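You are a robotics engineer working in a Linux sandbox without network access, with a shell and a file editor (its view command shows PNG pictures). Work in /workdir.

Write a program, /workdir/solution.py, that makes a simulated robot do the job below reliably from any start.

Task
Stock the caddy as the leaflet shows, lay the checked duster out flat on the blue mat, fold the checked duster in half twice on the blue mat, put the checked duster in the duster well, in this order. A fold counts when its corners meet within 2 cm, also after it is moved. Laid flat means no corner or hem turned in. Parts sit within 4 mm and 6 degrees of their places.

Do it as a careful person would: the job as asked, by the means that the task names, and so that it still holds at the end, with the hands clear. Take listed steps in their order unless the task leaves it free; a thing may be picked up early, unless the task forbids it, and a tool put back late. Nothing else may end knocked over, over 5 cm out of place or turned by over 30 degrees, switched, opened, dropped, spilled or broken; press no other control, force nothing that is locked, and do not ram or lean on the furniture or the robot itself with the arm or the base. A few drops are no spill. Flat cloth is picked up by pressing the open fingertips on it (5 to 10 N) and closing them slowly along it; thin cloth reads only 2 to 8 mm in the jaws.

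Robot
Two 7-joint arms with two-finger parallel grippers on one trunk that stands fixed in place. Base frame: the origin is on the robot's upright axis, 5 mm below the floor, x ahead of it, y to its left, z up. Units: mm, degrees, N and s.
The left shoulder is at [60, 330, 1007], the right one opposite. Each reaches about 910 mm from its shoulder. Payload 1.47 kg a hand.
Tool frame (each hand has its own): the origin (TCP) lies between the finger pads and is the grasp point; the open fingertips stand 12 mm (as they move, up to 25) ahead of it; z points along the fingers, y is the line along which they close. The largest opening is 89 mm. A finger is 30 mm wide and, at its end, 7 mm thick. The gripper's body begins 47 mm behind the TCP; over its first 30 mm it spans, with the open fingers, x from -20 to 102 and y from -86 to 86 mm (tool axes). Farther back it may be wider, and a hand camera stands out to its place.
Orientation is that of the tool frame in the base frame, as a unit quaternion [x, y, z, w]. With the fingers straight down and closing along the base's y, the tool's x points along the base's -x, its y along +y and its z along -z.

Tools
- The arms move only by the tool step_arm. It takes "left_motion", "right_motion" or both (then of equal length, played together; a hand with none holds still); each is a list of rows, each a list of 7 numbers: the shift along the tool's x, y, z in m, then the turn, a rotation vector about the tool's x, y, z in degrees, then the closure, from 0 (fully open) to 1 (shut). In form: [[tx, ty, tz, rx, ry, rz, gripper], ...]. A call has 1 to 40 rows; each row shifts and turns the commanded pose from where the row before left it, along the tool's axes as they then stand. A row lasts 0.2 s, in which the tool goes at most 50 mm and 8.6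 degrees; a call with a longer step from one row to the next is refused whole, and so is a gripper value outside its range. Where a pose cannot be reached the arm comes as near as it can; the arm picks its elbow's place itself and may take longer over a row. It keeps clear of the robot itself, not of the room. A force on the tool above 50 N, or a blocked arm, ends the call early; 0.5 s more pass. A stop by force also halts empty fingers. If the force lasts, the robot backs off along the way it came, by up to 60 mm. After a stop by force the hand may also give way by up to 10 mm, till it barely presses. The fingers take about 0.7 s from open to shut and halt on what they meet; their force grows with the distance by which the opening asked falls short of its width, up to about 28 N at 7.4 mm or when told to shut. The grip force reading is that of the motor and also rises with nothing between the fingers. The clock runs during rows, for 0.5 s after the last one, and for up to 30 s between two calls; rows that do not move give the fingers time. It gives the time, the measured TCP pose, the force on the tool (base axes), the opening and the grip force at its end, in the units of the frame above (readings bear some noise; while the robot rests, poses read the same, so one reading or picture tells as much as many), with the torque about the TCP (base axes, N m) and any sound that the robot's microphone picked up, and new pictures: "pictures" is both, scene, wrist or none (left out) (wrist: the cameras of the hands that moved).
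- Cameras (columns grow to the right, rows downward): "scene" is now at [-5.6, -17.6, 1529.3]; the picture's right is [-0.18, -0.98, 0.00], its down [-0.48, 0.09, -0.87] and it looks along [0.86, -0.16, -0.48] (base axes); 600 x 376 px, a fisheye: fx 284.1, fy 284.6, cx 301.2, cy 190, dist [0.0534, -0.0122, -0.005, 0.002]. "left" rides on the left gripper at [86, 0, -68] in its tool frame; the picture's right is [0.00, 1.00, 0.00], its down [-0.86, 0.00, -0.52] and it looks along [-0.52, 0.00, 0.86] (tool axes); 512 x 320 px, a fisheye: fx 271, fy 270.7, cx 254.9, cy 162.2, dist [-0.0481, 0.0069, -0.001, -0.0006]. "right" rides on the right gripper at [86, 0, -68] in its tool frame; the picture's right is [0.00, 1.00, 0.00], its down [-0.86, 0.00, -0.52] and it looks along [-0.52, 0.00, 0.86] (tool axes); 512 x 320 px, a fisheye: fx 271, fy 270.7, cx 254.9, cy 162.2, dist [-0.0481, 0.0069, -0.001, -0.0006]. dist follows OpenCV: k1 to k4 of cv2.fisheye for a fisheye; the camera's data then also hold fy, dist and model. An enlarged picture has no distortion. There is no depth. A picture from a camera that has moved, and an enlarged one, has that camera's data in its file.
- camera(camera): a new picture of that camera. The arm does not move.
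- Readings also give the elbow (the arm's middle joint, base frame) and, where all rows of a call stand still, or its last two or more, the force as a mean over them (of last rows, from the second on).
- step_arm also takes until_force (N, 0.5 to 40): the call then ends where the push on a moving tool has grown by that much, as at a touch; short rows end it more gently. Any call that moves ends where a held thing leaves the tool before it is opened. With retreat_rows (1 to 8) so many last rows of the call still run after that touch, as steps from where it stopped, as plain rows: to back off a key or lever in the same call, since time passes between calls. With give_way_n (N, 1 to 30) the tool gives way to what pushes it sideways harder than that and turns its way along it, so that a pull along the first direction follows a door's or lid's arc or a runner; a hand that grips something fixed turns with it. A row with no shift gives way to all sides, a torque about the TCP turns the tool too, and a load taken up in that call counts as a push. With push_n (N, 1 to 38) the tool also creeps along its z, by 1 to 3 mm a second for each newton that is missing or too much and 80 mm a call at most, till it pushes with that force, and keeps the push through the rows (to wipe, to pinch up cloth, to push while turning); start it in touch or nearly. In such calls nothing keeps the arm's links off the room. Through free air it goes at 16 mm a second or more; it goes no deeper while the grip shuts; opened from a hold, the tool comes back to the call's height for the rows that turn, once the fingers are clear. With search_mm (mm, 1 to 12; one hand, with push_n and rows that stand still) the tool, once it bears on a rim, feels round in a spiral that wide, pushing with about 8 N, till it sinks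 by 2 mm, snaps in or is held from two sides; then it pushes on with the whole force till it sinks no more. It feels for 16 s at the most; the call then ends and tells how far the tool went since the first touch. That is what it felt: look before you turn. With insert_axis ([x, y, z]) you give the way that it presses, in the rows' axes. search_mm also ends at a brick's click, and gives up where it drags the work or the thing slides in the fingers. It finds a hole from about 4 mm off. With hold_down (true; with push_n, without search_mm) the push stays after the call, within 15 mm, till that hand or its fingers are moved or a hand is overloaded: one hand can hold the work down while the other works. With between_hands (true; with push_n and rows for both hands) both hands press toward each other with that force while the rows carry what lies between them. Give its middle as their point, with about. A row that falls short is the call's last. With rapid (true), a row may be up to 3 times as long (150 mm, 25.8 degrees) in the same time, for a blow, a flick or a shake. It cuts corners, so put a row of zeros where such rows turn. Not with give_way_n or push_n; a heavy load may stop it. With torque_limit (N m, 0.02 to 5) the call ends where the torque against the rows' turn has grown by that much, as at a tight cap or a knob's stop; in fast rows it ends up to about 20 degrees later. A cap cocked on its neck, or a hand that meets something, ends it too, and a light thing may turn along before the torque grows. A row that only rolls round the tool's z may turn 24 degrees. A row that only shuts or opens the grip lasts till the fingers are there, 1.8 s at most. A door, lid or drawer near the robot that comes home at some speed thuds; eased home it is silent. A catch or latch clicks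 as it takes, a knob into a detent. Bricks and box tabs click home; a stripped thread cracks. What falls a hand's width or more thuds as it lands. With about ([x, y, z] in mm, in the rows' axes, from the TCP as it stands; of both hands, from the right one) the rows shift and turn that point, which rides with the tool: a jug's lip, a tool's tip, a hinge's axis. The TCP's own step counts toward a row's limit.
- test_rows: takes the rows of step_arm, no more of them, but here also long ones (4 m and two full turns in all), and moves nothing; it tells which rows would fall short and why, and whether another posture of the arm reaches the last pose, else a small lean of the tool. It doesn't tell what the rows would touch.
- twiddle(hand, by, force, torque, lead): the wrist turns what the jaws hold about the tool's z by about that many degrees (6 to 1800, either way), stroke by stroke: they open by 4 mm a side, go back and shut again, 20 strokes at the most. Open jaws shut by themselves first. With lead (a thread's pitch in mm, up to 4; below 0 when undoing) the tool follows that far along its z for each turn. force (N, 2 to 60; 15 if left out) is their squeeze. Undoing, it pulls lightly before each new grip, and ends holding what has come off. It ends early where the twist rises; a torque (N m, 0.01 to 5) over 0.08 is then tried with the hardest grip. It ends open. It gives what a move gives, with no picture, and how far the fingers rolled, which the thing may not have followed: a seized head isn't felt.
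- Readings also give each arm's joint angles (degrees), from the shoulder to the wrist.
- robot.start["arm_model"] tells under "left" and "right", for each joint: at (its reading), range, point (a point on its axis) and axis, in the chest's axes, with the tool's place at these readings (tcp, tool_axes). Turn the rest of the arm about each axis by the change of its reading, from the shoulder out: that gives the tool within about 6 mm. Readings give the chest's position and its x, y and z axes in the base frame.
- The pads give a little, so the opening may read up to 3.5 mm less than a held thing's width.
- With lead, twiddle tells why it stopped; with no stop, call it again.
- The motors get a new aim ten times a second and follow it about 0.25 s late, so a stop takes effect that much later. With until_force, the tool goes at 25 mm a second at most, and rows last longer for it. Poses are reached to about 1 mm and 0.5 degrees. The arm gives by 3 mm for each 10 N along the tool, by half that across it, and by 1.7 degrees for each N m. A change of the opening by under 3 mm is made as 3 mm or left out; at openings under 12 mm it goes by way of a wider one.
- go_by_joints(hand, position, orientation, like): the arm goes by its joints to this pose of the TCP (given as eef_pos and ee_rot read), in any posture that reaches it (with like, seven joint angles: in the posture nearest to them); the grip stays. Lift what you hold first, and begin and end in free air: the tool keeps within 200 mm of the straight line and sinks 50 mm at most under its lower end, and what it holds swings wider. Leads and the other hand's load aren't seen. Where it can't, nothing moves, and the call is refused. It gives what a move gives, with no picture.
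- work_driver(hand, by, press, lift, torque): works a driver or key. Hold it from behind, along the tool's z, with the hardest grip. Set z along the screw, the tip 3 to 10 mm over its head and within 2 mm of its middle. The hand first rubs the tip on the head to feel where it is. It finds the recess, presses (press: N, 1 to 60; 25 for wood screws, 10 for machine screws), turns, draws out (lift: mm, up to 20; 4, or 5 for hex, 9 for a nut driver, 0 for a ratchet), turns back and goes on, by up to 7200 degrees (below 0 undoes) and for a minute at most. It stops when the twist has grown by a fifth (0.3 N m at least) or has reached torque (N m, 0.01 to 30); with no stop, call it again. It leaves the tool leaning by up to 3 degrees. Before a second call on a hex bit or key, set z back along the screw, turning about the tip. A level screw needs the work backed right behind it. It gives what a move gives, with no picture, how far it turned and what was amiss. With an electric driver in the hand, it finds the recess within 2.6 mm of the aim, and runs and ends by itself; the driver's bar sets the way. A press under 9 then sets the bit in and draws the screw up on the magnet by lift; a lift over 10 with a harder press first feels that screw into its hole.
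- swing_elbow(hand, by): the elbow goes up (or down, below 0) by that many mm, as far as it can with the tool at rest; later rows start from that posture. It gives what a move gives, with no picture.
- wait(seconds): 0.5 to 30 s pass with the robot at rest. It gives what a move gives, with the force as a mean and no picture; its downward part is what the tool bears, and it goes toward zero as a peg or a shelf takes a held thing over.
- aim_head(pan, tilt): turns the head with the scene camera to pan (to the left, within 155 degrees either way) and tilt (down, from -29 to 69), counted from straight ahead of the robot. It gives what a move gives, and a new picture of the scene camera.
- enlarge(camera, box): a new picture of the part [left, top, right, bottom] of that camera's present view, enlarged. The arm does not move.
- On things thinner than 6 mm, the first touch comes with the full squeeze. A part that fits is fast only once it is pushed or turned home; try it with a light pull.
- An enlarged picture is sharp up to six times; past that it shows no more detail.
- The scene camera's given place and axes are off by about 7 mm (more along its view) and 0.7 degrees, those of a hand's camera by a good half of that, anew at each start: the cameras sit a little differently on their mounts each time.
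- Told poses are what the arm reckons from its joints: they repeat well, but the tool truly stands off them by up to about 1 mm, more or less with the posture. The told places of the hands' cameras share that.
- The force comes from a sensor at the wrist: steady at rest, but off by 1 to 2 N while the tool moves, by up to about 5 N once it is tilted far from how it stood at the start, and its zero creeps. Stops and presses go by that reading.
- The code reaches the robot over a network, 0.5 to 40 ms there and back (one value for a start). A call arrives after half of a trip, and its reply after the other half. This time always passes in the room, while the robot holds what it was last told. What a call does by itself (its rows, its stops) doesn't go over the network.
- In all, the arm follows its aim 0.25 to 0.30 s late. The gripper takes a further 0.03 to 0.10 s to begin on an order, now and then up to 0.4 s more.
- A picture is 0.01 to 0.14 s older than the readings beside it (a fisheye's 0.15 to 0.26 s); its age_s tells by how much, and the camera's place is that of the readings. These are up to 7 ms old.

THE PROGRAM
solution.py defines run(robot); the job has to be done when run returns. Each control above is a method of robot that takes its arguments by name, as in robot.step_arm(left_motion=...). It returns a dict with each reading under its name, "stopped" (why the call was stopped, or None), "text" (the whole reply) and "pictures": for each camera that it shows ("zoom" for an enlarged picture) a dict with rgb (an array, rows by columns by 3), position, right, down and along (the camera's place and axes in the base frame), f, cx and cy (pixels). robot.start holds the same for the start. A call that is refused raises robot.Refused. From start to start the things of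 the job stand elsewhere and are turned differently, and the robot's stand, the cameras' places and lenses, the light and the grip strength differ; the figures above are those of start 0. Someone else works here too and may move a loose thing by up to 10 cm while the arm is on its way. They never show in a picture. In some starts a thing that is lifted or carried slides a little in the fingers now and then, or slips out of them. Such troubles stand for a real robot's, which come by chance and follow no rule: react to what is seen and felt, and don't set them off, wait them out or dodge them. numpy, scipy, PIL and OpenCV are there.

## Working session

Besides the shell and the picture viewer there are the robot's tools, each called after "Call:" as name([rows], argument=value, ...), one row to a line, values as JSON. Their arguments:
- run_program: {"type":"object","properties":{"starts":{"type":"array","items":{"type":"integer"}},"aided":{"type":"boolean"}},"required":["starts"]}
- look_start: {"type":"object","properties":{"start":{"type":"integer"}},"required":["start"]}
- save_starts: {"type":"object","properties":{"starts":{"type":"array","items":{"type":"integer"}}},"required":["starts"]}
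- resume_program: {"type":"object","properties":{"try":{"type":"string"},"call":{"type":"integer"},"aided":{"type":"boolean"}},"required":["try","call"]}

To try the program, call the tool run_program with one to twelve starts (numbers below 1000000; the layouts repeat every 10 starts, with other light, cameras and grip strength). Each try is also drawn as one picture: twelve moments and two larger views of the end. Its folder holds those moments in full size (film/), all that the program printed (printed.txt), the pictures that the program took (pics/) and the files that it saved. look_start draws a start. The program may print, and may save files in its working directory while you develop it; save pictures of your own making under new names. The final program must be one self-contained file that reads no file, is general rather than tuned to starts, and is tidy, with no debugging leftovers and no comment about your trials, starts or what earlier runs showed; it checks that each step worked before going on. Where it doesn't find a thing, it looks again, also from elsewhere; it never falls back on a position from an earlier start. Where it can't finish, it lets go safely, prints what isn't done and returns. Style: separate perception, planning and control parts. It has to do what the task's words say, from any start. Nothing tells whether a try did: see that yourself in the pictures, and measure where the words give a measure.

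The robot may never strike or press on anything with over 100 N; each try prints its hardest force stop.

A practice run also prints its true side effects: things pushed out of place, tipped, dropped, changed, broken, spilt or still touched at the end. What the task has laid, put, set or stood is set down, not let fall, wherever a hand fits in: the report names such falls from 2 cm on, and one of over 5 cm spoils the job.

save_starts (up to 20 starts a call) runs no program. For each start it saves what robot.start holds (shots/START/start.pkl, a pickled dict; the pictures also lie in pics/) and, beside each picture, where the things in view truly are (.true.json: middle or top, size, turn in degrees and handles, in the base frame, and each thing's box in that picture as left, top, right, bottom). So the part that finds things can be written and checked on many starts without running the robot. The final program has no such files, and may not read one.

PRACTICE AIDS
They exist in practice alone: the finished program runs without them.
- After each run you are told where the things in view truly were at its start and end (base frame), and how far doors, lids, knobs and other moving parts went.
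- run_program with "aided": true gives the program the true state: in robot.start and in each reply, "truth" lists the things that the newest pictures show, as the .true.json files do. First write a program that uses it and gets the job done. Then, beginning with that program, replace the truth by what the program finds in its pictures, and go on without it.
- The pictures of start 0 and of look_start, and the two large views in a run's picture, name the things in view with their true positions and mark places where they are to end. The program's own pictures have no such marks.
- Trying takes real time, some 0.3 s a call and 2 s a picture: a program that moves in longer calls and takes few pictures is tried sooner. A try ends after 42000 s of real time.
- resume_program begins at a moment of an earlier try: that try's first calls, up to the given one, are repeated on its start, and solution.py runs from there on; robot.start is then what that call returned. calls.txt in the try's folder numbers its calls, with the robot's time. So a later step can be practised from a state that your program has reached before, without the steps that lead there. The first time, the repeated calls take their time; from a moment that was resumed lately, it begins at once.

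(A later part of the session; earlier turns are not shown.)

```bash
cd /workdir && cat src/p94_duster.py
```

```text
# ======================================================================================
# The job: the duster
# ======================================================================================

TIP_DEPTH, DEEP_DEPTH, SHARP_CORNER = 18, 28, 15
ONTO_MAT = ((-200, 165), (-160, 118), (-95, 50), (-40, 22), (0, 4))
OVER_EDGE = ((-230, 175), (-230, 80), (-160, 45), (-40, 22), (0, 4))


class ClothHandler:
    """Looks at the duster, pinches it and lets it go."""

    def __init__(self, site):
        self.site, self.arms, self.mat = site, site.arms, site.mat
        self.ahead, self.left = site.mat.R[:, 0], site.mat.R[:, 1]
        sheet = self.look()
        self.warmth, foot = sheet.warmth, leaflet_foot(sheet.view, self.mat)
        self.relief = site.relief([box.placed(self.mat) for box in leaflet_boxes(foot)])
        # Where its far left corner is to lie (in the mat's frame): as nearly between the arms as the mat allows.
        self.far_hem = min(115, foot - 40)
        self.left_hem = float(np.clip(100 - self.mat.p[1], 100, 215))
        log("foot", foot, self.far_hem, self.left_hem)  # DEV

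    def outline_in(self, view):
        return Silhouette(view, self.mat * Pose([-6, -4, 0]), MAT_SIZE / 2 + [7, 10])

    def look(self, hands=HANDS):
        """The duster on the mat, seen from the head with these hands out of the way."""
        self.arms.park({hand: CLEAR_OF_MAT[hand] for hand in hands})
        DEV["tag"] = "s"  # DEV
        sheet = self.outline_in(self.site.cameras.look("scene", self.mat.p, 300))
        log_cloth(self, sheet)  # DEV
        return sheet

    def refind(self, hand, tip, reach=35):
        found = self.outline_in(self.site.cameras.look(hand, tip.p, 65 + reach)).refind(tip, reach)
        if found is None:
            raise Trouble("the duster has been moved")
        return found

    def approach(self, paths):
        """Moves these hands, while a hand that has nothing to do goes out of their way."""
        idle = {hand: CLEAR_OF_MAT[hand] for hand in HANDS if self.arms.closure[hand] < 1
                and norm(self.arms.pose(hand).p - CLEAR_OF_MAT[hand].p) > 10}
        self.arms.travel({**idle, **paths}, settle=3)

    def peek(self, tip):
        """Finds a tip with the nearer hand's camera from straight above, where its height does not matter."""
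        hand = min(HANDS, key=lambda side: abs(norm(tip.p - SHOULDERS[side]) - 650))
        self.arms.closure[hand] = 0.0
        self.approach({hand: peek_pose(hand, tip.p)})
        DEV["tag"] = "peek"  # DEV
        return self.refind(hand, tip)

    def hover(self, pinches):
        for hand, pinch in pinches.items():
            self.arms.closure[hand] = closure_for(pinch.opening)
        self.approach({hand: pinch.pose.shifted(160 * UP) for hand, pinch in pinches.items()})
        self.arms.move({hand: pinch.pose.shifted(PINCH_HOVER * UP) for hand, pinch in pinches.items()}, settle=3)

    def stroke(self, pinches, force, opening):
        """Sets the fingertips down and moves them along the cloth to this opening, all hands at once."""
        arms = self.arms
        for hand, pinch in pinches.items():
            arms.closure[hand] = closure_for(pinch.opening)
        arms.move({hand: [pinch.pose.shifted(rise * UP - pinch.shift) for rise in (35, 9)]
                   for hand, pinch in pinches.items()}, speed=90)
        for hand in pinches:
            arms.touch(hand, arms.pose(hand).shifted(-25 * UP), 3, speed=12)
        arms.press_and_grip({hand: pinch.shift for hand, pinch in pinches.items()}, force, opening)
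        forces = [arms.force(hand) for hand in pinches]  # DEV
        arms.lift(pinches, 14, 60)
        log("gather" if opening == 0 else "smooth", DEV["n"], [(h, self.mat.local(p.point)[:2], tool_coordinates(h, p.pose)[3:].round(), p.opening, arms.opening(h)) for h, p in pinches.items()], forces)  # DEV

    def gather(self, pinches):
        self.stroke(pinches, 7, 0)

    def take(self, pinches, reach=35):
        """Pinches tips one after the other, each where the hand's camera finds it."""
        self.hover(pinches)
        for hand, pinch in pinches.items():
            for deeper in (0, 4, 9, 16):
                DEV["tag"] = "hover"  # DEV
                aimed = pinch.aimed_at(self.refind(hand, pinch.tip, reach), deeper)
                self.gather({hand: aimed})
                if self.arms.opening(hand) > DOUBLED_CLOTH:
                    break
                self.arms.move({hand: aimed.pose.shifted(6 * UP)}, speed=60)
                self.arms.grip({hand: aimed.opening})
                self.arms.move({hand: pinch.pose.shifted(PINCH_HOVER * UP)}, speed=120, settle=3)
            else:
                raise Trouble("the duster could not be pinched")

    def lay_down(self, paths, speed):
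        """Follows the paths, lets go at their ends and rises."""
        self.arms.move(paths, speed=speed, loaded=True)
        log_truth(self, "down")  # DEV
        self.arms.grip({hand: RELEASE_OPENING for hand in paths})
        self.arms.lift(paths, 30, 50)
        self.arms.lift(paths, 150, 200)

    def let_go(self):
        """Lowers whatever the hands still hold onto the mat, opens them and raises them."""
        arms, paths = self.arms, {}
        arms.aims.clear()
        for hand in HANDS:
            if arms.closure[hand] == 1 and arms.opening(hand) > 0.5:
                pose = arms.pose(hand)
                place = self.mat(np.clip(self.mat.local(pose.p), [-120, -200, 0], [self.far_hem, 200, 35]))
                paths[hand] = [within_reach(hand, Pose(p, pose.R)) for p in (at_height(place, pose.p[2]), place)]
        if paths:
            arms.play(arms.rows_along(paths, 80))
        arms.grip({hand: 30 for hand in HANDS})
        arms.lift([hand for hand in HANDS if arms.pose(hand).p[2] < self.mat.p[2] + 200], 170, 120)


class Spreader(ClothHandler):
    """Turns the heap into a flat square."""

    def spread(self):
        """Lays the duster out until it lies flat and true; gives its corners."""
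        for attempt in range(10):
            sheet, corners = self.look(), None
            DEV["depth"] = int(DEV["rng"].choice([19, 24, 30]))  # DEV
            try:
                if sheet.lies_open():
                    sheet, corners = self.smooth_corners(sheet)
                    if corners and self.suits_folding(corners, 12 + attempt):
                        return corners
                pinches, yaws = self.take_hem(sheet, corners) or self.draw_out(sheet, 180 + 60 * np.sin(2 * attempt))
                self.lay_out(pinches, yaws, self.stretch(pinches, yaws))
            except Trouble:
                log("TROUBLE", traceback.format_exc().splitlines()[-1])  # DEV
                self.let_go()
        raise Trouble("the duster does not lie flat")

    def smooth_corners(self, sheet):
        """Measures the corners closely and smooths blunt ones; gives the sheet and, if all of them show, the corners."""
        for tolerance in (8, 10, np.inf):
            try:
                corners = [self.peek(corner) for corner in sheet.corners]
            except Trouble:
                return sheet, None
            log("peek", DEV["n"], [(self.mat.local(t.p)[:2].round(), round(t.bluntness)) for t in corners])  # DEV
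            blunt = [corner for corner in corners if corner.bluntness > tolerance]
            if not blunt:
                return sheet, corners
            for corner in blunt:
                self.smooth(corner)
            sheet = self.look()

    def smooth(self, corner):
        """Strokes a corner outward with opening fingers, if a hand can get there."""
        start = corner.p + 30 * corner.inward
        options = [option for hand in HANDS for option in smoothing_options(hand, start, -corner.inward, self.relief)]
        if options:
            strokes = choose([options])
            self.hover(strokes)
            self.stroke(strokes, 5, SMOOTHING_SPAN)
            self.arms.lift(strokes, 150, 200)

    def suits_folding(self, corners, tolerance):
        places = self.mat.local([corner.p for corner in corners])
        log("misfit", fold_misfit(places))  # DEV
        return (max(corner.bluntness for corner in corners) <= SHARP_CORNER and fold_misfit(places) < tolerance
                and np.all(np.abs(places[:, :2]) < MAT_SIZE / 2) and abs(heading(places[2] - places[3])) < 15)

    def draw_out(self, sheet, side):
        """Lifts the heap by its tip on this side and trails it across the mat; the left hand takes the trailing end."""
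        pinches = choose([tip_options("right", sheet.extreme(toward(side)), DEEP_DEPTH, self.relief)])
        stations = [(pinches["right"].point + 180 * UP, pinches["right"].yaw),
                    *((self.mat([-60, y, z]), -30) for y, z in ((190, 390), (165, 340), (20, 150), (-60, 85)))]
        path = plan_route(pinches, {"right": stations}, self.relief)["right"]
        self.take(pinches, reach=60)
        self.arms.move({"right": path[:2]}, speed=180, settle=4)
        self.arms.move({"right": path[2:]}, speed=140)
        tail = self.look(["left"]).extreme(self.left)
        left = choose([tip_options("left", tail, DEEP_DEPTH, self.relief), [Option("right", path[-1], 0)]],
                      rises=(0, PINCH_HOVER, 160))["left"]
        self.take({"left": left}, reach=60)
        return {"left": left, **pinches}, {"left": -45, "right": 45}

    def take_hem(self, sheet, corners):
        """Pinches the two tips that most likely are the ends of a hem, if there are any within reach.

        Gives the pinches and how each is to be turned. Once all corners show, the blunter ones are left to trail.
        """
        if sheet.share < 0.42:
            return None
        if corners:
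            pairs = [(-(a.bluntness + b.bluntness) / 30, (a, b)) for a, b in zip(corners, corners[1:] + corners[:1])]
        else:
            pairs = [(sheet.hem_likeness(a, b), (a, b)) for a, b in itertools.combinations(sheet.tips(), 2)
                     if norm(a.p - b.p) > 130]
        plans = []
        for merit, pair in sorted(pairs, key=lambda scored: -scored[0])[:5]:
            for tips in (dict(zip(HANDS, pair)), dict(zip(HANDS, pair[::-1]))):
                line = unit(tips["left"].p - tips["right"].p)
                face = np.sign(np.cross(line, sheet.middle - tips["right"].p)[2])
                goals = {hand: Tip(self.mat([self.far_hem, y, 0]), face * unit(-self.ahead + side * self.left))
                         for hand, y, side in (("left", self.left_hem, -1), ("right", self.left_hem - DUSTER_SIZE, 1))}
                if line @ self.left > -0.3:
                    with contextlib.suppress(Trouble):
                        pinches = choose([tip_options(hand, tip, DEV["depth"] if tip.trueness > 0.55 else DEEP_DEPTH,
                                                      self.relief, goals[hand]) for hand, tip in tips.items()],
                                         rises=(0, -PINCH_HOVER))
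                        cost = sum(pinch.cost for pinch in pinches.values()) / 500 - 0.1 * line @ self.left
                        plans.append((merit - cost, pinches, goals))
                        log("   pair", [(self.mat.local(t.p)[:2].round(), t.trueness) for t in tips.values()], merit, cost)  # DEV
        if not plans:
            return None
        _, pinches, goals = max(plans, key=lambda plan: plan[0])
        self.take(pinches, reach=50)
        return pinches, {hand: pinches[hand].yaw_for(goal.inward, goal.p) for hand, goal in goals.items()}

    def stretch(self, pinches, yaws):
        """Lifts the cloth and draws the hands apart until it is taut; gives the width between them."""
        held = {hand: self.arms.pose(hand)(pinch.pose.local(pinch.point)) for hand, pinch in pinches.items()}
        slack = np.clip(norm(held["left"] - held["right"]), 130, 215)
        stations = {}
        for hand, y in (("left", 185), ("right", 185 - slack)):
            low, high = at_height(held[hand], self.mat.p[2] + 110), self.mat([-80, y, 310])
            yaw = tool_coordinates(hand, self.arms.pose(hand))[3]
            stations[hand] = [(low + share * (high - low), yaw + share * (yaws[hand] - yaw)) for share in (0.1, 0.5, 1)]
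        paths = plan_route(pinches, stations, self.relief)
        self.arms.move(paths, speed=160, loaded=True)
        self.arms.touch("right", paths["right"][-1].shifted((slack - 420) * self.left), 2.5)
        width = norm(self.arms.pose("left")([0, 0, 25]) - self.arms.pose("right")([0, 0, 25]))
        log("width", width, self.arms.force("right"), [self.arms.opening(h) for h in HANDS])  # DEV
        if min(map(self.arms.opening, HANDS)) < 1:
            raise Trouble("the duster slipped out of the fingers")
        return width

    def lay_out(self, pinches, yaws, width):
        """Lets the cloth hang in front of the table and draws it over the edge onto the mat."""
        inset = norm(pinches["left"].point - pinches["left"].tip.p) / np.sqrt(2)
        end = self.far_hem - inset - np.interp(width, (285, 335), (0, 45))
        left = min(max(self.left_hem - inset, width - 205), 215)
        stations = {hand: [(self.mat([x, min(left, y) + offset, z]), yaws[hand]) for x, y, z in
                           ((-250, 180, 295), (-250, 180, 200), (-150, 190, 90), (end - 40, 215, 22), (end, 215, 4))]
                    for hand, offset in (("left", 0), ("right", 4 - width))}
        self.lay_down(plan_route(pinches, stations, self.relief), 140)


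class Duster(Spreader):
    """Folds the flat duster by lifting it along the line of each fold, and stows it."""

    def carry(self, pinches, paths, least_opening):
        self.hover(pinches)
        self.stroke(pinches, 9 if len(pinches) == 2 else 5, 0)
        record(self, "pinched", pinches)  # DEV
        if min(map(self.arms.opening, pinches)) < least_opening:
            raise Trouble("the fingers did not catch all layers of the duster")
        self.lay_down(paths, 90)

    def fold_once(self, corners):
        """Leaves a strip that runs away from the robot, with its open side to the left."""
        right, left = (corners[0].p + corners[1].p) / 2, (corners[2].p + corners[3].p) / 2
        line = unit(left - right)
        shift = DEV["shift1"] * self.ahead
        ends = {"left": left - 4 * line + shift, "right": right + 4 * line + shift}
        goal = self.mat * Pose([-30, np.clip(-100 - self.mat.p[1], -40, 25), 0], turn_z(-90))
        self.carry(*plan_fold(ends, DEV["op1"], goal, ONTO_MAT, {"left": 0, "right": 0}, self.relief), DOUBLED_CLOTH)
        strip = self.look()
        record(self, "F1", strip)  # DEV
        if not (0.46 < strip.share < 0.6 and strip.raggedness() < 18):
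            raise Trouble("the first fold went wrong")
        return strip

    def fold_again(self, strip):
        corners = [corner.p for corner in strip.corners]
        line = unit(np.cross(UP, corners[1] + corners[2] - corners[0] - corners[3]))
        shift = -DEV["shift2"] * self.ahead * (1 if DEV["mode"] == "edge" else 1)
        ends = {"left": (corners[2] + corners[3]) / 2 - 16 * line + shift, "right": (corners[0] + corners[1]) / 2 + 7 * line + shift}
        if DEV["mode"] == "edge":
            goal, slope, roll = self.mat * Pose([-5, self.mat.local(strip.middle)[1] + 60, 0], turn_z(15)), OVER_EDGE, 0
        else:
            goal, slope, roll = self.mat * Pose([-30, np.clip(40 - self.mat.p[1], 100, 200), 0], turn_z(90)), ONTO_MAT, 48
        self.carry(*plan_fold(ends, DEV["op2"], goal, slope, {"left": roll, "right": 0}, self.relief), FOUR_LAYERS)
        square = self.look()
        record(self, "F2", square)  # DEV
        if not (0.22 < square.share < 0.32 and square.raggedness() < 18):
            raise Trouble("the second fold went wrong")
        return square

    def view_from_above(self, point):
        self.arms.closure["left"] = 0.0
        self.approach({"left": peek_pose("left", point)})
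        DEV["tag"] = "top"  # DEV
        return self.site.cameras.look("left", point, 140)

    def stow(self, square):
        square = self.outline_in(self.view_from_above(square.middle))
        first, second = (corner.p for corner in (square.corners[1:3] if DEV["mode"] == "edge" else square.corners[2:]))
        self.carry(*plan_stowing((first + second) / 2, unit(np.cross(UP, second - first)), self.site.caddy, self.relief), FOUR_LAYERS)
        square = Silhouette(self.view_from_above(self.site.caddy.p), self.site.caddy, (WELL_SIZE / 2,) * 2)
        record(self, "WELL", square)  # DEV

    def fetch(self):
        """Brings the duster back to the mat, if it lies in the well or on the way there."""
        if self.look().share > 0.12:
            return
        self.arms.park(PARKED)
        frame = self.site.caddy * Pose([-30, -100, 5])
        sheet = Silhouette(self.site.cameras.look("scene", frame.p, 300), frame, (190, 210), 0.72 * self.warmth)
        for point in sheet.inner_points():
            point = point - self.relief.clearance(point[None]) * UP
            options = [pinch for way in range(0, 180, 45) for pinch in pinch_options("left", point, toward(way), 40, self.relief)]
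            if options:
                break
        else:
            raise Trouble("the duster was not found")
        pinches = choose([options])
        line = [point + 360 * UP, *(self.mat([-60, y, z]) for y, z in ((180, 370), (150, 200), (40, 20)))]
        self.carry(pinches, plan_route(pinches, {"left": [(p, pinches["left"].yaw) for p in line]}, self.relief), 0.5)
```

```bash
cd /workdir && cat src/p75_clothplan.py && cat exp/f2.py && cat src/dev.py && cat build.sh
```

```text
# ======================================================================================
# Planning: holding the duster
# ======================================================================================

PINCH_HOVER, PINCH_OVERHANG, RELEASE_OPENING, SMOOTHING_SPAN = 70, 9, 16, 50
DOUBLED_CLOTH, FOUR_LAYERS = 1.25, 2.75
RIDGE_LIFT, FOLD_DEPTH = 175, 28


@dataclass
class Pinch(Option):
    """A way to pinch the cloth: the fingers close along way and meet at point, while the hand moves by shift."""
    point: np.ndarray
    way: np.ndarray
    opening: float
    shift: np.ndarray
    tip: Tip = None

    @property
    def yaw(self):
        return tool_coordinates(self.hand, self.pose)[3]

    @property
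    def tilt(self):
        return float(np.degrees(np.arcsin(self.pose.R[2, 0])))

    def yaw_for(self, way, point):
        """The yaw that turns the pinch this way at point, as far as the wrist rolls with ease."""
        ahead = azimuth(self.hand, point)
        return ahead + np.clip(wrap(self.yaw + heading(way) - heading(self.way) - ahead), -120, 120)

    def aimed_at(self, tip, deeper):
        """The same pinch for a tip that lies a little elsewhere, gathering so much more."""
        move = tip.p - self.tip.p + deeper * self.way
        return Pinch(self.hand, self.pose.shifted(move), self.cost, self.point + move, self.way, self.opening + deeper,
                     self.shift + deeper / 2 * self.way, tip)

    def leaned(self, lean):
        """The same pinch with the fingers pointing a little toward lean, which raises the finger on that side."""
        return replace(self, pose=Pose(self.point, leaning(lean)) * self.pose.shifted(-self.point))

    def strain(self, way, point):
        """How hard it is on the wrist to turn the pinch this way at point."""
        roll = abs(wrap(self.yaw + heading(way) - heading(self.way) - azimuth(self.hand, point)))
        return 0.1 * roll + 0.6 * max(roll - 120, 0)


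def pinch_options(hand, point, way, opening, relief, shift=np.zeros(3), least_tilt=-16):
    """The poses in which both fingertips stand on the mat for this pinch."""
    options = []
    for yaw, tilt in itertools.product(heading(way) + vec(-90, 90), range(least_tilt, 53, 4)):
        R = tool_pose(point, yaw, tilt * toward(yaw)).R
        pose = Pose(point - R @ [-13 * np.clip(R[2, 0] / 0.17, -1, 1), 0, fingertip_lead(0)], R)
        opened = pose.shifted(-shift + (fingertip_lead(opening) - fingertip_lead(0)) * -R[:, 2])
        if reachable(hand, pose) and reachable(hand, opened) and relief.under_hand(opened, opening) > -4:
            options.append(Pinch(hand, pose, abs(tilt) + 0.1 * abs(wrist_roll(hand, pose)), point, way, opening, shift))
    return options


def tip_options(hand, tip, depth, relief, goal=None):
    """The ways to gather so much cloth at a tip against the inner finger. goal tells where the tip will go."""
    options, opening = [], depth + PINCH_OVERHANG
    for skew in range(-45, 46, 15):
        way = turn_z(skew) @ tip.inward
        for pinch in pinch_options(hand, tip.p + 7 * tip.inward + (depth - 7) * way, way, opening, relief, opening / 2 * way):
            pinch.tip = tip
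            pinch.cost += skew ** 2 / 40 + (pinch.strain(goal.inward, goal.p) if goal else 0)
            options.append(pinch)
    return options


def smoothing_options(hand, start, outward, relief):
    """The ways to set the shut fingers down at start and to open them, so that one holds and one strokes outward."""
    options = []
    for skew in range(-30, 31, 15):
        shift = SMOOTHING_SPAN / 2 * turn_z(skew) @ outward
        options += [Pinch(hand, p.pose, p.cost + skew ** 2 / 30, p.point, p.way, 0, shift + 1.5 * UP).leaned(3.5 * p.way)
                    for p in pinch_options(hand, start + shift, unit(shift), SMOOTHING_SPAN, relief)]
    return options


def holding_options(pinch, relief, before, point, yaw, slant=(0, 0)):
    """The tool poses that hold the pinched cloth at point, with no part of the fingertips below it.

    slant holds the leans, along and across the pads, that suit the cloth best; before is the hand's last pose.
    """
    held, options = pinch.pose.local(pinch.point), []
    fingers = np.vstack([box.corners() for box in hand_boxes(RELEASE_OPENING) if box.kind == "finger"])
    for change in itertools.product(range(-54, 67, 6), range(-60, 61, 6)):
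        tilt, roll = np.add(slant, change)
        R = turn_z(yaw) @ leaning([0, roll]) @ leaning([tilt, 0]) @ FINGERS_DOWN
        pose = Pose(at_height(point - R @ held, point[2] - (fingers @ R[2]).min()), R)
        if reachable(pinch.hand, pose) and relief.under_hand(pose, RELEASE_OPENING) > 0:
            swing = np.degrees(norm(R[:, 2] - before.R[:, 2]))
            options.append(Option(pinch.hand, pose, norm(change) ** 2 + 0.5 * swing ** 2))
    return options


def plan_route(pinches, stations, relief):
    """Tool paths that take the pinched cloth through stations: for each hand a list of (point, yaw[, slant])."""
    paths = {hand: [pinch.pose] for hand, pinch in pinches.items()}
    for step in zip(*(stations[hand] for hand in pinches)):
        chosen = choose([holding_options(pinch, relief, paths[hand][-1], *station)
                         for (hand, pinch), station in zip(pinches.items(), step)])
        for hand, option in chosen.items():
            paths[hand].append(option.pose)
    return {hand: path[1:] for hand, path in paths.items()}


def plan_fold(ends, opening, goal, slope, rolls, relief):
    """Pinches and paths for a fold: the hands lift a ridge by its ends, so that the halves hang side by side.

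    They turn it anticlockwise as needed and trail it down the slope, along the x of goal, where the ridge comes to lie.
    """
    middle, way = (ends["left"] + ends["right"]) / 2, unit(np.cross(ends["left"] - ends["right"], UP))
    spin = 45 + wrap(goal.yaw - heading(way) - 45, 180)
    options = [pinch_options(hand, point, way, opening, relief, least_tilt=-24) for hand, point in ends.items()]
    for pinch in itertools.chain(*options):
        pinch.cost += pinch.tilt ** 2 / 20 + 10 * max(abs(pinch.yaw + spin - azimuth(pinch.hand, goal.p)) - 125, 0)
    pinches, top = choose(options), middle + RIDGE_LIFT * UP
    line = [goal([x, 0, z]) for x, z in slope]
    steps = [(top + share * (line[0] - top), share) for share in np.arange(5) / 5] + [(point, 1) for point in line]
    stations = {}
    for hand, pinch in pinches.items():
        roll = -rolls[hand] * toward(pinch.yaw + spin + 90) @ goal.R[:, 0]
        stations[hand] = [(point + turn_z(share * spin) @ (pinch.point - middle), pinch.yaw + share * spin,
                           (pinch.tilt, share * roll)) for point, share in steps]
    return pinches, plan_route(pinches, stations, relief)


def plan_stowing(edge, way, caddy, relief):
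    """Pinch and path for the left hand to take a fold, at edge and closing along way, and trail it into the well."""
    opening = FOLD_DEPTH + PINCH_OVERHANG
    options = pinch_options("left", edge + FOLD_DEPTH * way, way, opening, relief, opening / 2 * way)
    for pinch in options:
        pinch.cost += pinch.strain(-caddy.R[:, 1], caddy.p)
    # The inner finger stands on four layers, and the outer one has to reach down to the mat.
    pinch = choose([options])["left"].leaned(6 * way)
    yaw, start = pinch.yaw_for(-caddy.R[:, 1], caddy.p), pinch.point + 22 * UP
    line = [caddy([0, y, z]) for y, z in ((-185, 50), (-110, 60), (-40, 48), (40, 25), (68, 5))]
    stations = [(start + share * (line[0] - start), pinch.yaw + share * (yaw - pinch.yaw)) for share in np.arange(4) / 4]
    stations = [(*station, (pinch.tilt, 0)) for station in stations + [(point, yaw) for point in line]]
    return {"left": pinch}, plan_route({"left": pinch}, {"left": stations}, relief)


def peek_pose(hand, point):
    """A tool pose that puts the hand's camera straight above point."""
    yaw = azimuth(hand, point)
    for tilt in range(20, 60, 4):
        R = tool_pose(point, yaw, tilt * toward(yaw)).R
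        pose = Pose(point + 210 * UP - R @ CAMERA_PLACE, R)
        if spare_reach(hand, pose) >= 0:
            break
    return pose


def fold_misfit(corners):
    """How far apart corners that lie like this would end up after a perfect first fold."""
    line = unit(corners[2] + corners[3] - corners[0] - corners[1])
    return max(abs((corners[1] - corners[0]) @ line), abs((corners[2] - corners[3]) @ line))
def main(robot):
    rng = DEV["rng"] = np.random.default_rng(int(robot.start["pictures"]["scene"]["rgb"].sum()))
    site = DEV["site"] = Site(robot); site.survey(); S = Stocker(site); S.stock()
    log("STOCKED", [p.name for p in S.missing()])
    D = Duster(site); t0 = DEV["time"]; m = int(rng.integers(2))
    for loop in range(12):
        if DEV["time"] > t0 + 1200: break
        DEV.update(more=1, mode=("edge", "turn")[(loop + m) % 2], op1=int(rng.choice([32, 42])), op2=int(rng.choice([34, 44])), shift1=int(rng.choice([2, 6])), shift2=int(rng.choice([2, 7])))
        try:
            D.fetch(); c = D.spread(); record(D, "FLAT", c); log("FLAT", [DEV[k] for k in ("mode", "op1", "op2", "shift1", "shift2")])
            D.stow(D.fold_again(D.fold_once(c)))
        except Trouble as e:
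            log("TROUBLE!", e); D.let_go()
run = guarded(main)


# ---------------- DEV ONLY ----------------
import pickle, builtins, time, traceback, os
np.set_printoptions(precision=1, suppress=True, linewidth=200)
DEV = dict(truth={}, time=0.0, calls=0, n=0, log=None, all=[])
def _f(a):
    if isinstance(a, (float, np.floating)): return f"{a:.2f}"
    if isinstance(a, Pose): return f"<{a.p} yaw {a.yaw:.1f} z {a.R[:,2].round(2).tolist()}>"
    if isinstance(a, (list, tuple)): return "[" + " ".join(_f(x) for x in a) + "]"
    if isinstance(a, dict): return "{" + " ".join(f"{k}:{_f(x)}" for k, x in a.items()) + "}"
    return str(a)
def log(*a):
    if DEV["log"] is None: return builtins.print(*map(_f, a)) if DEV.get("echo") else None
    builtins.print(f"c{DEV['calls']} t{DEV['time']:.0f}", *map(_f, a), file=DEV["log"], flush=True)
class Spy:
    def __init__(self, robot):
        self.robot, self.start, self.Refused = robot, robot.start, robot.Refused
        DEV["log"] = open("log.txt", "w"); self.note(robot.start)
    def note(self, r):
        DEV["time"] = r.get("time", DEV["time"])
        if "left_elbow" in r:
            with open("states.pkl", "ab") as f: pickle.dump(dict(call=DEV["calls"], **{k: v for k, v in r.items() if k.startswith(("left_", "right_"))}), f)
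        if r.get("pictures") and r.get("truth"):
            DEV["all"] = r["truth"]
            for t in r["truth"]: DEV["truth"][t["name"]] = t
    def __getattr__(self, name):
        def call(**kw):
            r = getattr(self.robot, name)(**kw); DEV["calls"] += 1; self.note(r); return r
        return call
def keep_view(name, picture, view, cams):
    DEV["n"] += 1; view.number = DEV["n"]
    site = DEV.get("site")
    fr = {k: (f.p, f.R) for k, f in (("caddy", site.caddy), ("mat", site.mat)) if f is not None} if site else {}
    pic = dict(picture); pic["rgb"] = cv2.imencode(".png", picture["rgb"])[1]
    pickle.dump(dict(name=name, picture=pic, mount=cams.mounts[name], mounts=cams.mounts, white=cams.whites[name], truth=DEV["all"], call=DEV["calls"], tag=DEV.get("tag"),
                     hands={h: (cams.arms.pose(h).p, cams.arms.pose(h).R, cams.arms.opening(h)) for h in HANDS}, **fr), open(f"v{DEV['n']:03d}.pkl", "wb"))
def true_frame(name):
    t = DEV["truth"].get(name)
    return t and Pose(t["top"], turn_z(t["yaw"] + 90))
def off_truth(frame, name):
    t = true_frame(name)
    return None if t is None else np.r_[frame.p - t.p, wrap(frame.yaw - t.yaw)]
def true_corners():
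    t = DEV["truth"].get("checked duster")
    return None if t is None else np.array(t["own_corners"])
def guarded(main):
    def run(robot):
        try: main(Spy(robot))
        except Exception as e:
            log(traceback.format_exc()); builtins.print("EXC", repr(e)[:200])
    return run
def cloth_truth(mat):
    t = DEV["truth"].get("checked duster")
    return "" if t is None else str(mat.local(true_corners()).round().astype(int).tolist()).replace(" ", "") + f" open {t['lies_open']} top {int(t['top_z'] - mat.p[2])}"
def log_cloth(D, sheet):
    log("LOOK", sheet.view.number, f"share {sheet.share:.2f}", sheet.sides().round().astype(int), f"rag {sheet.raggedness():.0f}", "|", cloth_truth(D.mat))
def log_truth(D, tag):
    if not DEV["truth"]: return
    DEV["tag"] = tag; v = D.site.cameras.look("scene", D.mat.p if norm(D.arms.pose("left").p - D.site.caddy.p) > 150 else D.site.caddy.p, 300)
    log("  ", tag, v.number, cloth_truth(D.mat))
def spread_of(tag):
    K = true_corners(); d = norm(K[:, None] - K); M = DEV["site"].mat; L = M.local(K)
    if tag == "F1":
        o = np.argsort(L[:, 1]); log("RESULT F1", (L[o[0]] - L[o[1]]).round(), (L[o[2]] - L[o[3]]).round(), round(d[o[0], o[1]]), round(d[o[2], o[3]]))
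    else: log("RESULT", tag, round(d.max()), str((L - at_height(L.mean(0), L[:, 2].min())).round().astype(int).tolist()).replace(" ", ""))
def part_error(part, pose, full=False):
    T = [t for t in DEV["all"] if t["name"].split()[-1] == part.name.split()[-1]]
    if pose is None or not T: return "-"
    t = min(T, key=lambda t: norm(pose.p - t["centre"])); tilt = np.degrees(np.arccos(np.clip(pose.R[2, 2], -1, 1)))
    if full: return f"{pose.p - t['centre']} yaw {wrap(pose.yaw - t['yaw'] + 90, 180):.1f} tilt {tilt:.0f}/{t['tilt']}"
    return f"{norm(pose.p - t['centre']):.1f}" + (f"(t{tilt:.0f}/{t['tilt']})" if abs(tilt - t["tilt"]) > 3 else "")
def record(D, tag, what):
    if not DEV["truth"]: return
    rec = dict(tag=tag, call=DEV["calls"], V={k: DEV.get(k) for k in ("mode", "op1", "op2", "shift1", "shift2")})
    if tag == "pinched":
        log_truth(D, tag); rec.update(points={h: D.mat.local(p.point) for h, p in what.items()}, tilt={h: p.tilt for h, p in what.items()}, op={h: D.arms.opening(h) for h in what})
    elif tag == "FLAT": rec.update(seen=D.mat.local([c.p for c in what]), blunt=[c.bluntness for c in what])
    else: rec.update(seen=D.mat.local([c.p for c in what.corners]), share=what.share, rag=what.raggedness())
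    K = D.mat.local(true_corners()); t = DEV["truth"]["checked duster"]; rec.update(K=K, n=DEV["n"], open=t["lies_open"], top=t["top_z"] - D.mat.p[2])
    d = norm(K[:, None] - K)
    if tag in ("F1", "F2", "WELL"): log("RESULT", tag, np.sort(d, 1)[:, 1].max().round() if tag == "F1" else d.max().round())
    with open("rec.pkl", "ab") as f: pickle.dump(rec, f)
    if tag == "F1" and DEV.get("more"):
        for c in what.corners[2:]:
            with contextlib.suppress(Trouble): D.peek(c)
#!/bin/bash
# build.sh exp/NAME.py -> dev build with that run(); build.sh final -> stripped build
cd /workdir
if [ "$1" = final ]; then cat src/p[0-9]*.py | grep -v '# DEV' > solution.py
else cat src/p[0-9]*.py src/dev.py "$@" > solution.py; fi
python3 -m py_compile solution.py && wc -l solution.py
```

```bash
cd /workdir && cat src/p5_cloth.py
```

```text
# ======================================================================================
# Perception: the duster
# ======================================================================================

@dataclass
class Tip:
    """A pointed place of the duster's outline, and the direction into the cloth.

    bluntness is how much is missing of a square point; trueness is how well the checks there suit a corner.
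    """
    p: np.ndarray
    inward: np.ndarray
    bluntness: float = 0.0
    trueness: float = 1.0


class Silhouette:
    """The duster as a view shows it on a level plane, drawn with one pixel per mm.

    It is looked for within half (x, y) of the frame's origin, where nothing else has so much warmth of colour.
    """

    def __init__(self, view, frame, half, least_warmth=0.25):
        self.view, self.frame, self.half = view, frame, np.asarray(half, float)
        self.rgb = view.plan(view.rgb, frame.shifted(2 * UP), self.half, 1.0)
        red, green, blue = cv2.split(cv2.GaussianBlur(self.rgb, (0, 0), 0.9))
        warmth = (red - blue - 3) / (red + blue + 1)
        warm = (warmth > least_warmth) & (red > 0.8 * green)
        warm = cv2.morphologyEx(warm.astype(np.uint8), cv2.MORPH_OPEN, np.ones((3, 3), np.uint8))
        warm = cv2.morphologyEx(warm, cv2.MORPH_CLOSE, cv2.getStructuringElement(cv2.MORPH_ELLIPSE, (9, 9)))
        contours = cv2.findContours(warm, cv2.RETR_EXTERNAL, cv2.CHAIN_APPROX_NONE)[0]
        contour = max(contours, key=cv2.contourArea, default=np.zeros((1, 1, 2), np.int32))
        self.share = cv2.contourArea(contour) / DUSTER_SIZE ** 2
        self.mask = cv2.drawContours(np.zeros_like(warm), [contour], -1, 1, -1)
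        self.warmth = float(np.median(warmth[self.mask > 0]))
        self.outline = self.points_at(even_loop(contour[:, 0].astype(float)))
        self.middle = self.outline.mean(0)
        self.weave = weave_directions(green / (red + 1), self.mask)
        self.checks = red_lines(green / (red + 1), self.mask)

    def points_at(self, pixels):
        return self.frame(np.insert(pixels[..., ::-1] - self.half, 2, 0, axis=-1))

    def pixels_at(self, points):
        return (self.frame.local(points)[..., :2] + self.half)[..., ::-1]

    def tip_at(self, index):
        ahead, behind = (self.outline[(index + s * np.arange(20, 45)) % len(self.outline)].mean(0) for s in (1, -1))
        point = self.outline[index]
        return Tip(point, unit(np.cross(UP, unit(ahead - point) - unit(behind - point))),
                   trueness=self.corner_likeness(point, heading(ahead - point), heading(behind - point)))

    def corner_likeness(self, point, first, second):
        """How well the red lines match those of a corner whose hems leave point with about these headings."""
        grid = np.array(list(itertools.product(np.arange(5, 76, 2.5), repeat=2)))
        weights = np.exp(-norm(grid / 78) ** 2)
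        weights /= weights.sum()

        def standardised(values):
            values = values - (values @ weights)[..., None]
            return values / np.sqrt(values ** 2 @ weights + 1e-4)[..., None]

        ideal = standardised(np.exp(-(wrap(grid - CHECK_MARGIN, CHECK_PITCH) / 5.6) ** 2).max(1))
        grids = grid + np.array(list(itertools.product(range(-8, 9, 4), repeat=2)))[:, None]
        hems = [[toward(first + a), toward(second + b)] for a, b in itertools.product((-10, 0, 10), repeat=2)]
        seen = sample(self.checks, self.pixels_at(point + grids @ np.array(hems)[:, None]))
        return float((standardised(seen) * ideal @ weights).max())

    def tips(self, arm=22):
        """The places where the outline turns outward by more than 30 degrees."""
        ahead, behind = (unit(np.roll(self.outline, -k, 0) - self.outline) for k in (arm, -arm))
        bend = np.degrees(np.arctan2(np.cross(-behind, ahead)[:, 2], np.sum(-behind * ahead, -1)))
        peaks = np.flatnonzero((bend > 30) & (bend == ndimage.maximum_filter1d(bend, 2 * arm, mode="wrap")))
        return [self.tip_at(index) for index in peaks]

    def extreme(self, way):
        return self.tip_at((self.outline @ way).argmax())

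    def inner_points(self):
        """Points well within the outline, the innermost first."""
        depths = cv2.distanceTransform(self.mask, cv2.DIST_L2, 3)[::12, ::12]
        return self.points_at(12.0 * np.argwhere(depths > 12)[np.argsort(-depths[depths > 12]), ::-1])

    def refind(self, tip, reach):
        """The tip as this view shows it: the outline's outermost point near there, or None."""
        offset = self.outline - tip.p
        outward = -offset @ tip.inward - 0.3 * np.abs(offset @ np.cross(UP, tip.inward))
        best = np.where(norm(offset) < reach + 5, outward, -np.inf).argmax()
        if norm(offset[best]) >= reach:
            return None
        depths = np.arange(25, 50, 2.0)
        across = self.outline[best] + depths[:, None, None] * tip.inward + np.outer(range(-90, 91), np.cross(UP, tip.inward))
        widths = sample(self.mask.astype(np.float32), self.pixels_at(across)).sum(1)
        return Tip(self.outline[best], tip.inward, float(np.median(widths / 2 - depths)))

    def corners(self):
        """The corners of the four-sided figure that fits the outline: near right, far right, far left, near left."""
        points = self.frame.local(self.outline)[:, :2].astype(np.float32)
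        quad = cv2.boxPoints(cv2.minAreaRect(points))
        quad = quad[::-1] if cv2.contourArea(quad, oriented=True) < 0 else quad
        for _ in range(3):
            lines = [fit_side(points, a, b) for a, b in zip(quad, np.roll(quad, -1, 0))]
            crossings = np.cross(np.roll(lines, 1, 0), lines)
            if np.abs(crossings[:, 2]).min() > 0.5:
                quad = crossings[:, :2] / crossings[:, 2:]
        quad = self.frame(np.insert(np.roll(quad, -quad.sum(1).argmin(), 0), 2, 0, axis=1))
        return [Tip(q, unit(unit(a - q) + unit(b - q))) for q, a, b in zip(quad, np.roll(quad, 1, 0), np.roll(quad, -1, 0))]

    def sides(self):
        """The lengths of the right, far, left and near side."""
        quad = np.array([corner.p for corner in self.corners])
        return norm(np.roll(quad, -1, 0) - quad)

    def gaps(self, points):
        """How far points lie from the outline."""
        return norm(np.asarray(points)[:, None] - self.outline[::2]).min(1)

    def raggedness(self):
        """The greatest distance from the sides of the four-sided figure to the outline."""
        quad = np.array([corner.p for corner in self.corners])
        return float(self.gaps(np.linspace(quad, np.roll(quad, -1, 0), 30)[3:-3].reshape(-1, 3)).max())

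    def lies_open(self):
        """A hem that is turned in shortens two sides, or leaves a bay in the outline."""
        return self.share > 0.95 and self.sides().min() > DUSTER_SIZE - 12 and self.raggedness() < 12

    def hem_likeness(self, a, b):
        """How well the stretch between two tips passes for a whole hem: from corner to corner along the checks."""
        length, line = norm(b.p - a.p), np.linspace(a.p, b.p, 60)
        inward = unit(np.cross(UP, b.p - a.p))
        inward *= np.sign(inward @ (self.middle - a.p))
        weave = sample(self.weave, self.pixels_at(line[:, None] + np.arange(8, 50, 2)[:, None] * inward)).reshape(-1, 2)
        aligned = weave.sum(0) @ toward(4 * (heading(b.p - a.p) - self.frame.yaw))[:2] / (norm(weave).sum() + 1e-9)
        depths = (self.outline - a.p) @ inward
        jutting = np.ptp(self.outline[depths < 60] @ unit(b.p - a.p)) - length - depths.min()
        return (2 * (a.trueness + b.trueness) + 1.2 * aligned - jutting / 70
                + min(length, DUSTER_SIZE) / 150 - max(length - DUSTER_SIZE - 15, 0) / 16)


def even_loop(pixels):
    """A closed contour, smoothed and spaced by one pixel; it runs anticlockwise as seen from above."""
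    smooth = ndimage.gaussian_filter1d(pixels, 1.5, axis=0, mode="wrap")
    if cv2.contourArea(smooth.astype(np.float32), oriented=True) > 0:
        smooth = smooth[::-1]
    closed = np.vstack([smooth, smooth[:1]])
    along = np.r_[0, np.cumsum(norm(np.diff(closed, axis=0)))]
    return np.stack([np.interp(np.arange(max(along[-1], 1)), along, values) for values in closed.T], -1)


def fit_side(points, a, b):
    """The line (in homogeneous form) through the points along the middle of the stretch from a to b."""
    way = unit(b - a)
    along, across = (points - a) @ way / max(norm(b - a), 1), (points - a) @ [-way[1], way[0]]
    near = points[(np.abs(along - 0.5) < 0.36) & (np.abs(across) < 45)]
    dx, dy, x, y = cv2.fitLine(near, cv2.DIST_HUBER, 0, 0.01, 0.01).ravel() if len(near) > 10 else (*way, *a)
    return vec(-dy, dx, x * dy - y * dx)


def weave_directions(greenness, mask):
    """For each pixel a vector at four times the heading of the red lines there, as long as they are strong."""
    slope = ndimage.gaussian_filter(greenness, 1.5, order=(1, 0)) + 1j * ndimage.gaussian_filter(greenness, 1.5, order=(0, 1))
    fourfold = slope ** 4 / (np.abs(slope) ** 2 + 1e-12) * cv2.erode(mask, np.ones((11, 11), np.uint8))
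    return np.dstack([fourfold.real, fourfold.imag]).astype(np.float32)


def red_lines(greenness, mask):
    """For each pixel of the cloth how red it is, from 0 on the yellow ground to 1 on the lines."""
    inside = cv2.erode(mask, np.ones((5, 5), np.uint8)) > 0
    red, yellow = np.percentile(greenness[inside] if inside.any() else greenness, [4, 60])
    redness = np.clip((yellow - greenness) / (yellow - red + 1e-6), 0, 1) * inside
    return cv2.GaussianBlur(redness.astype(np.float32), (0, 0), 2.5)


def leaflet_foot(view, mat):
    """How far back (x in its frame) the mat is free of the leaflet."""
    white = view.plan(view.likeness("white"), mat, MAT_SIZE / 2 - [0, 6], 1.0) > 0.5
    covered = ndimage.binary_opening(white, np.ones((5, 15))).any(1)
    return min([x for x in np.flatnonzero(covered) - MAT_SIZE[0] / 2 if x > 120], default=MAT_SIZE[0] / 2)
```

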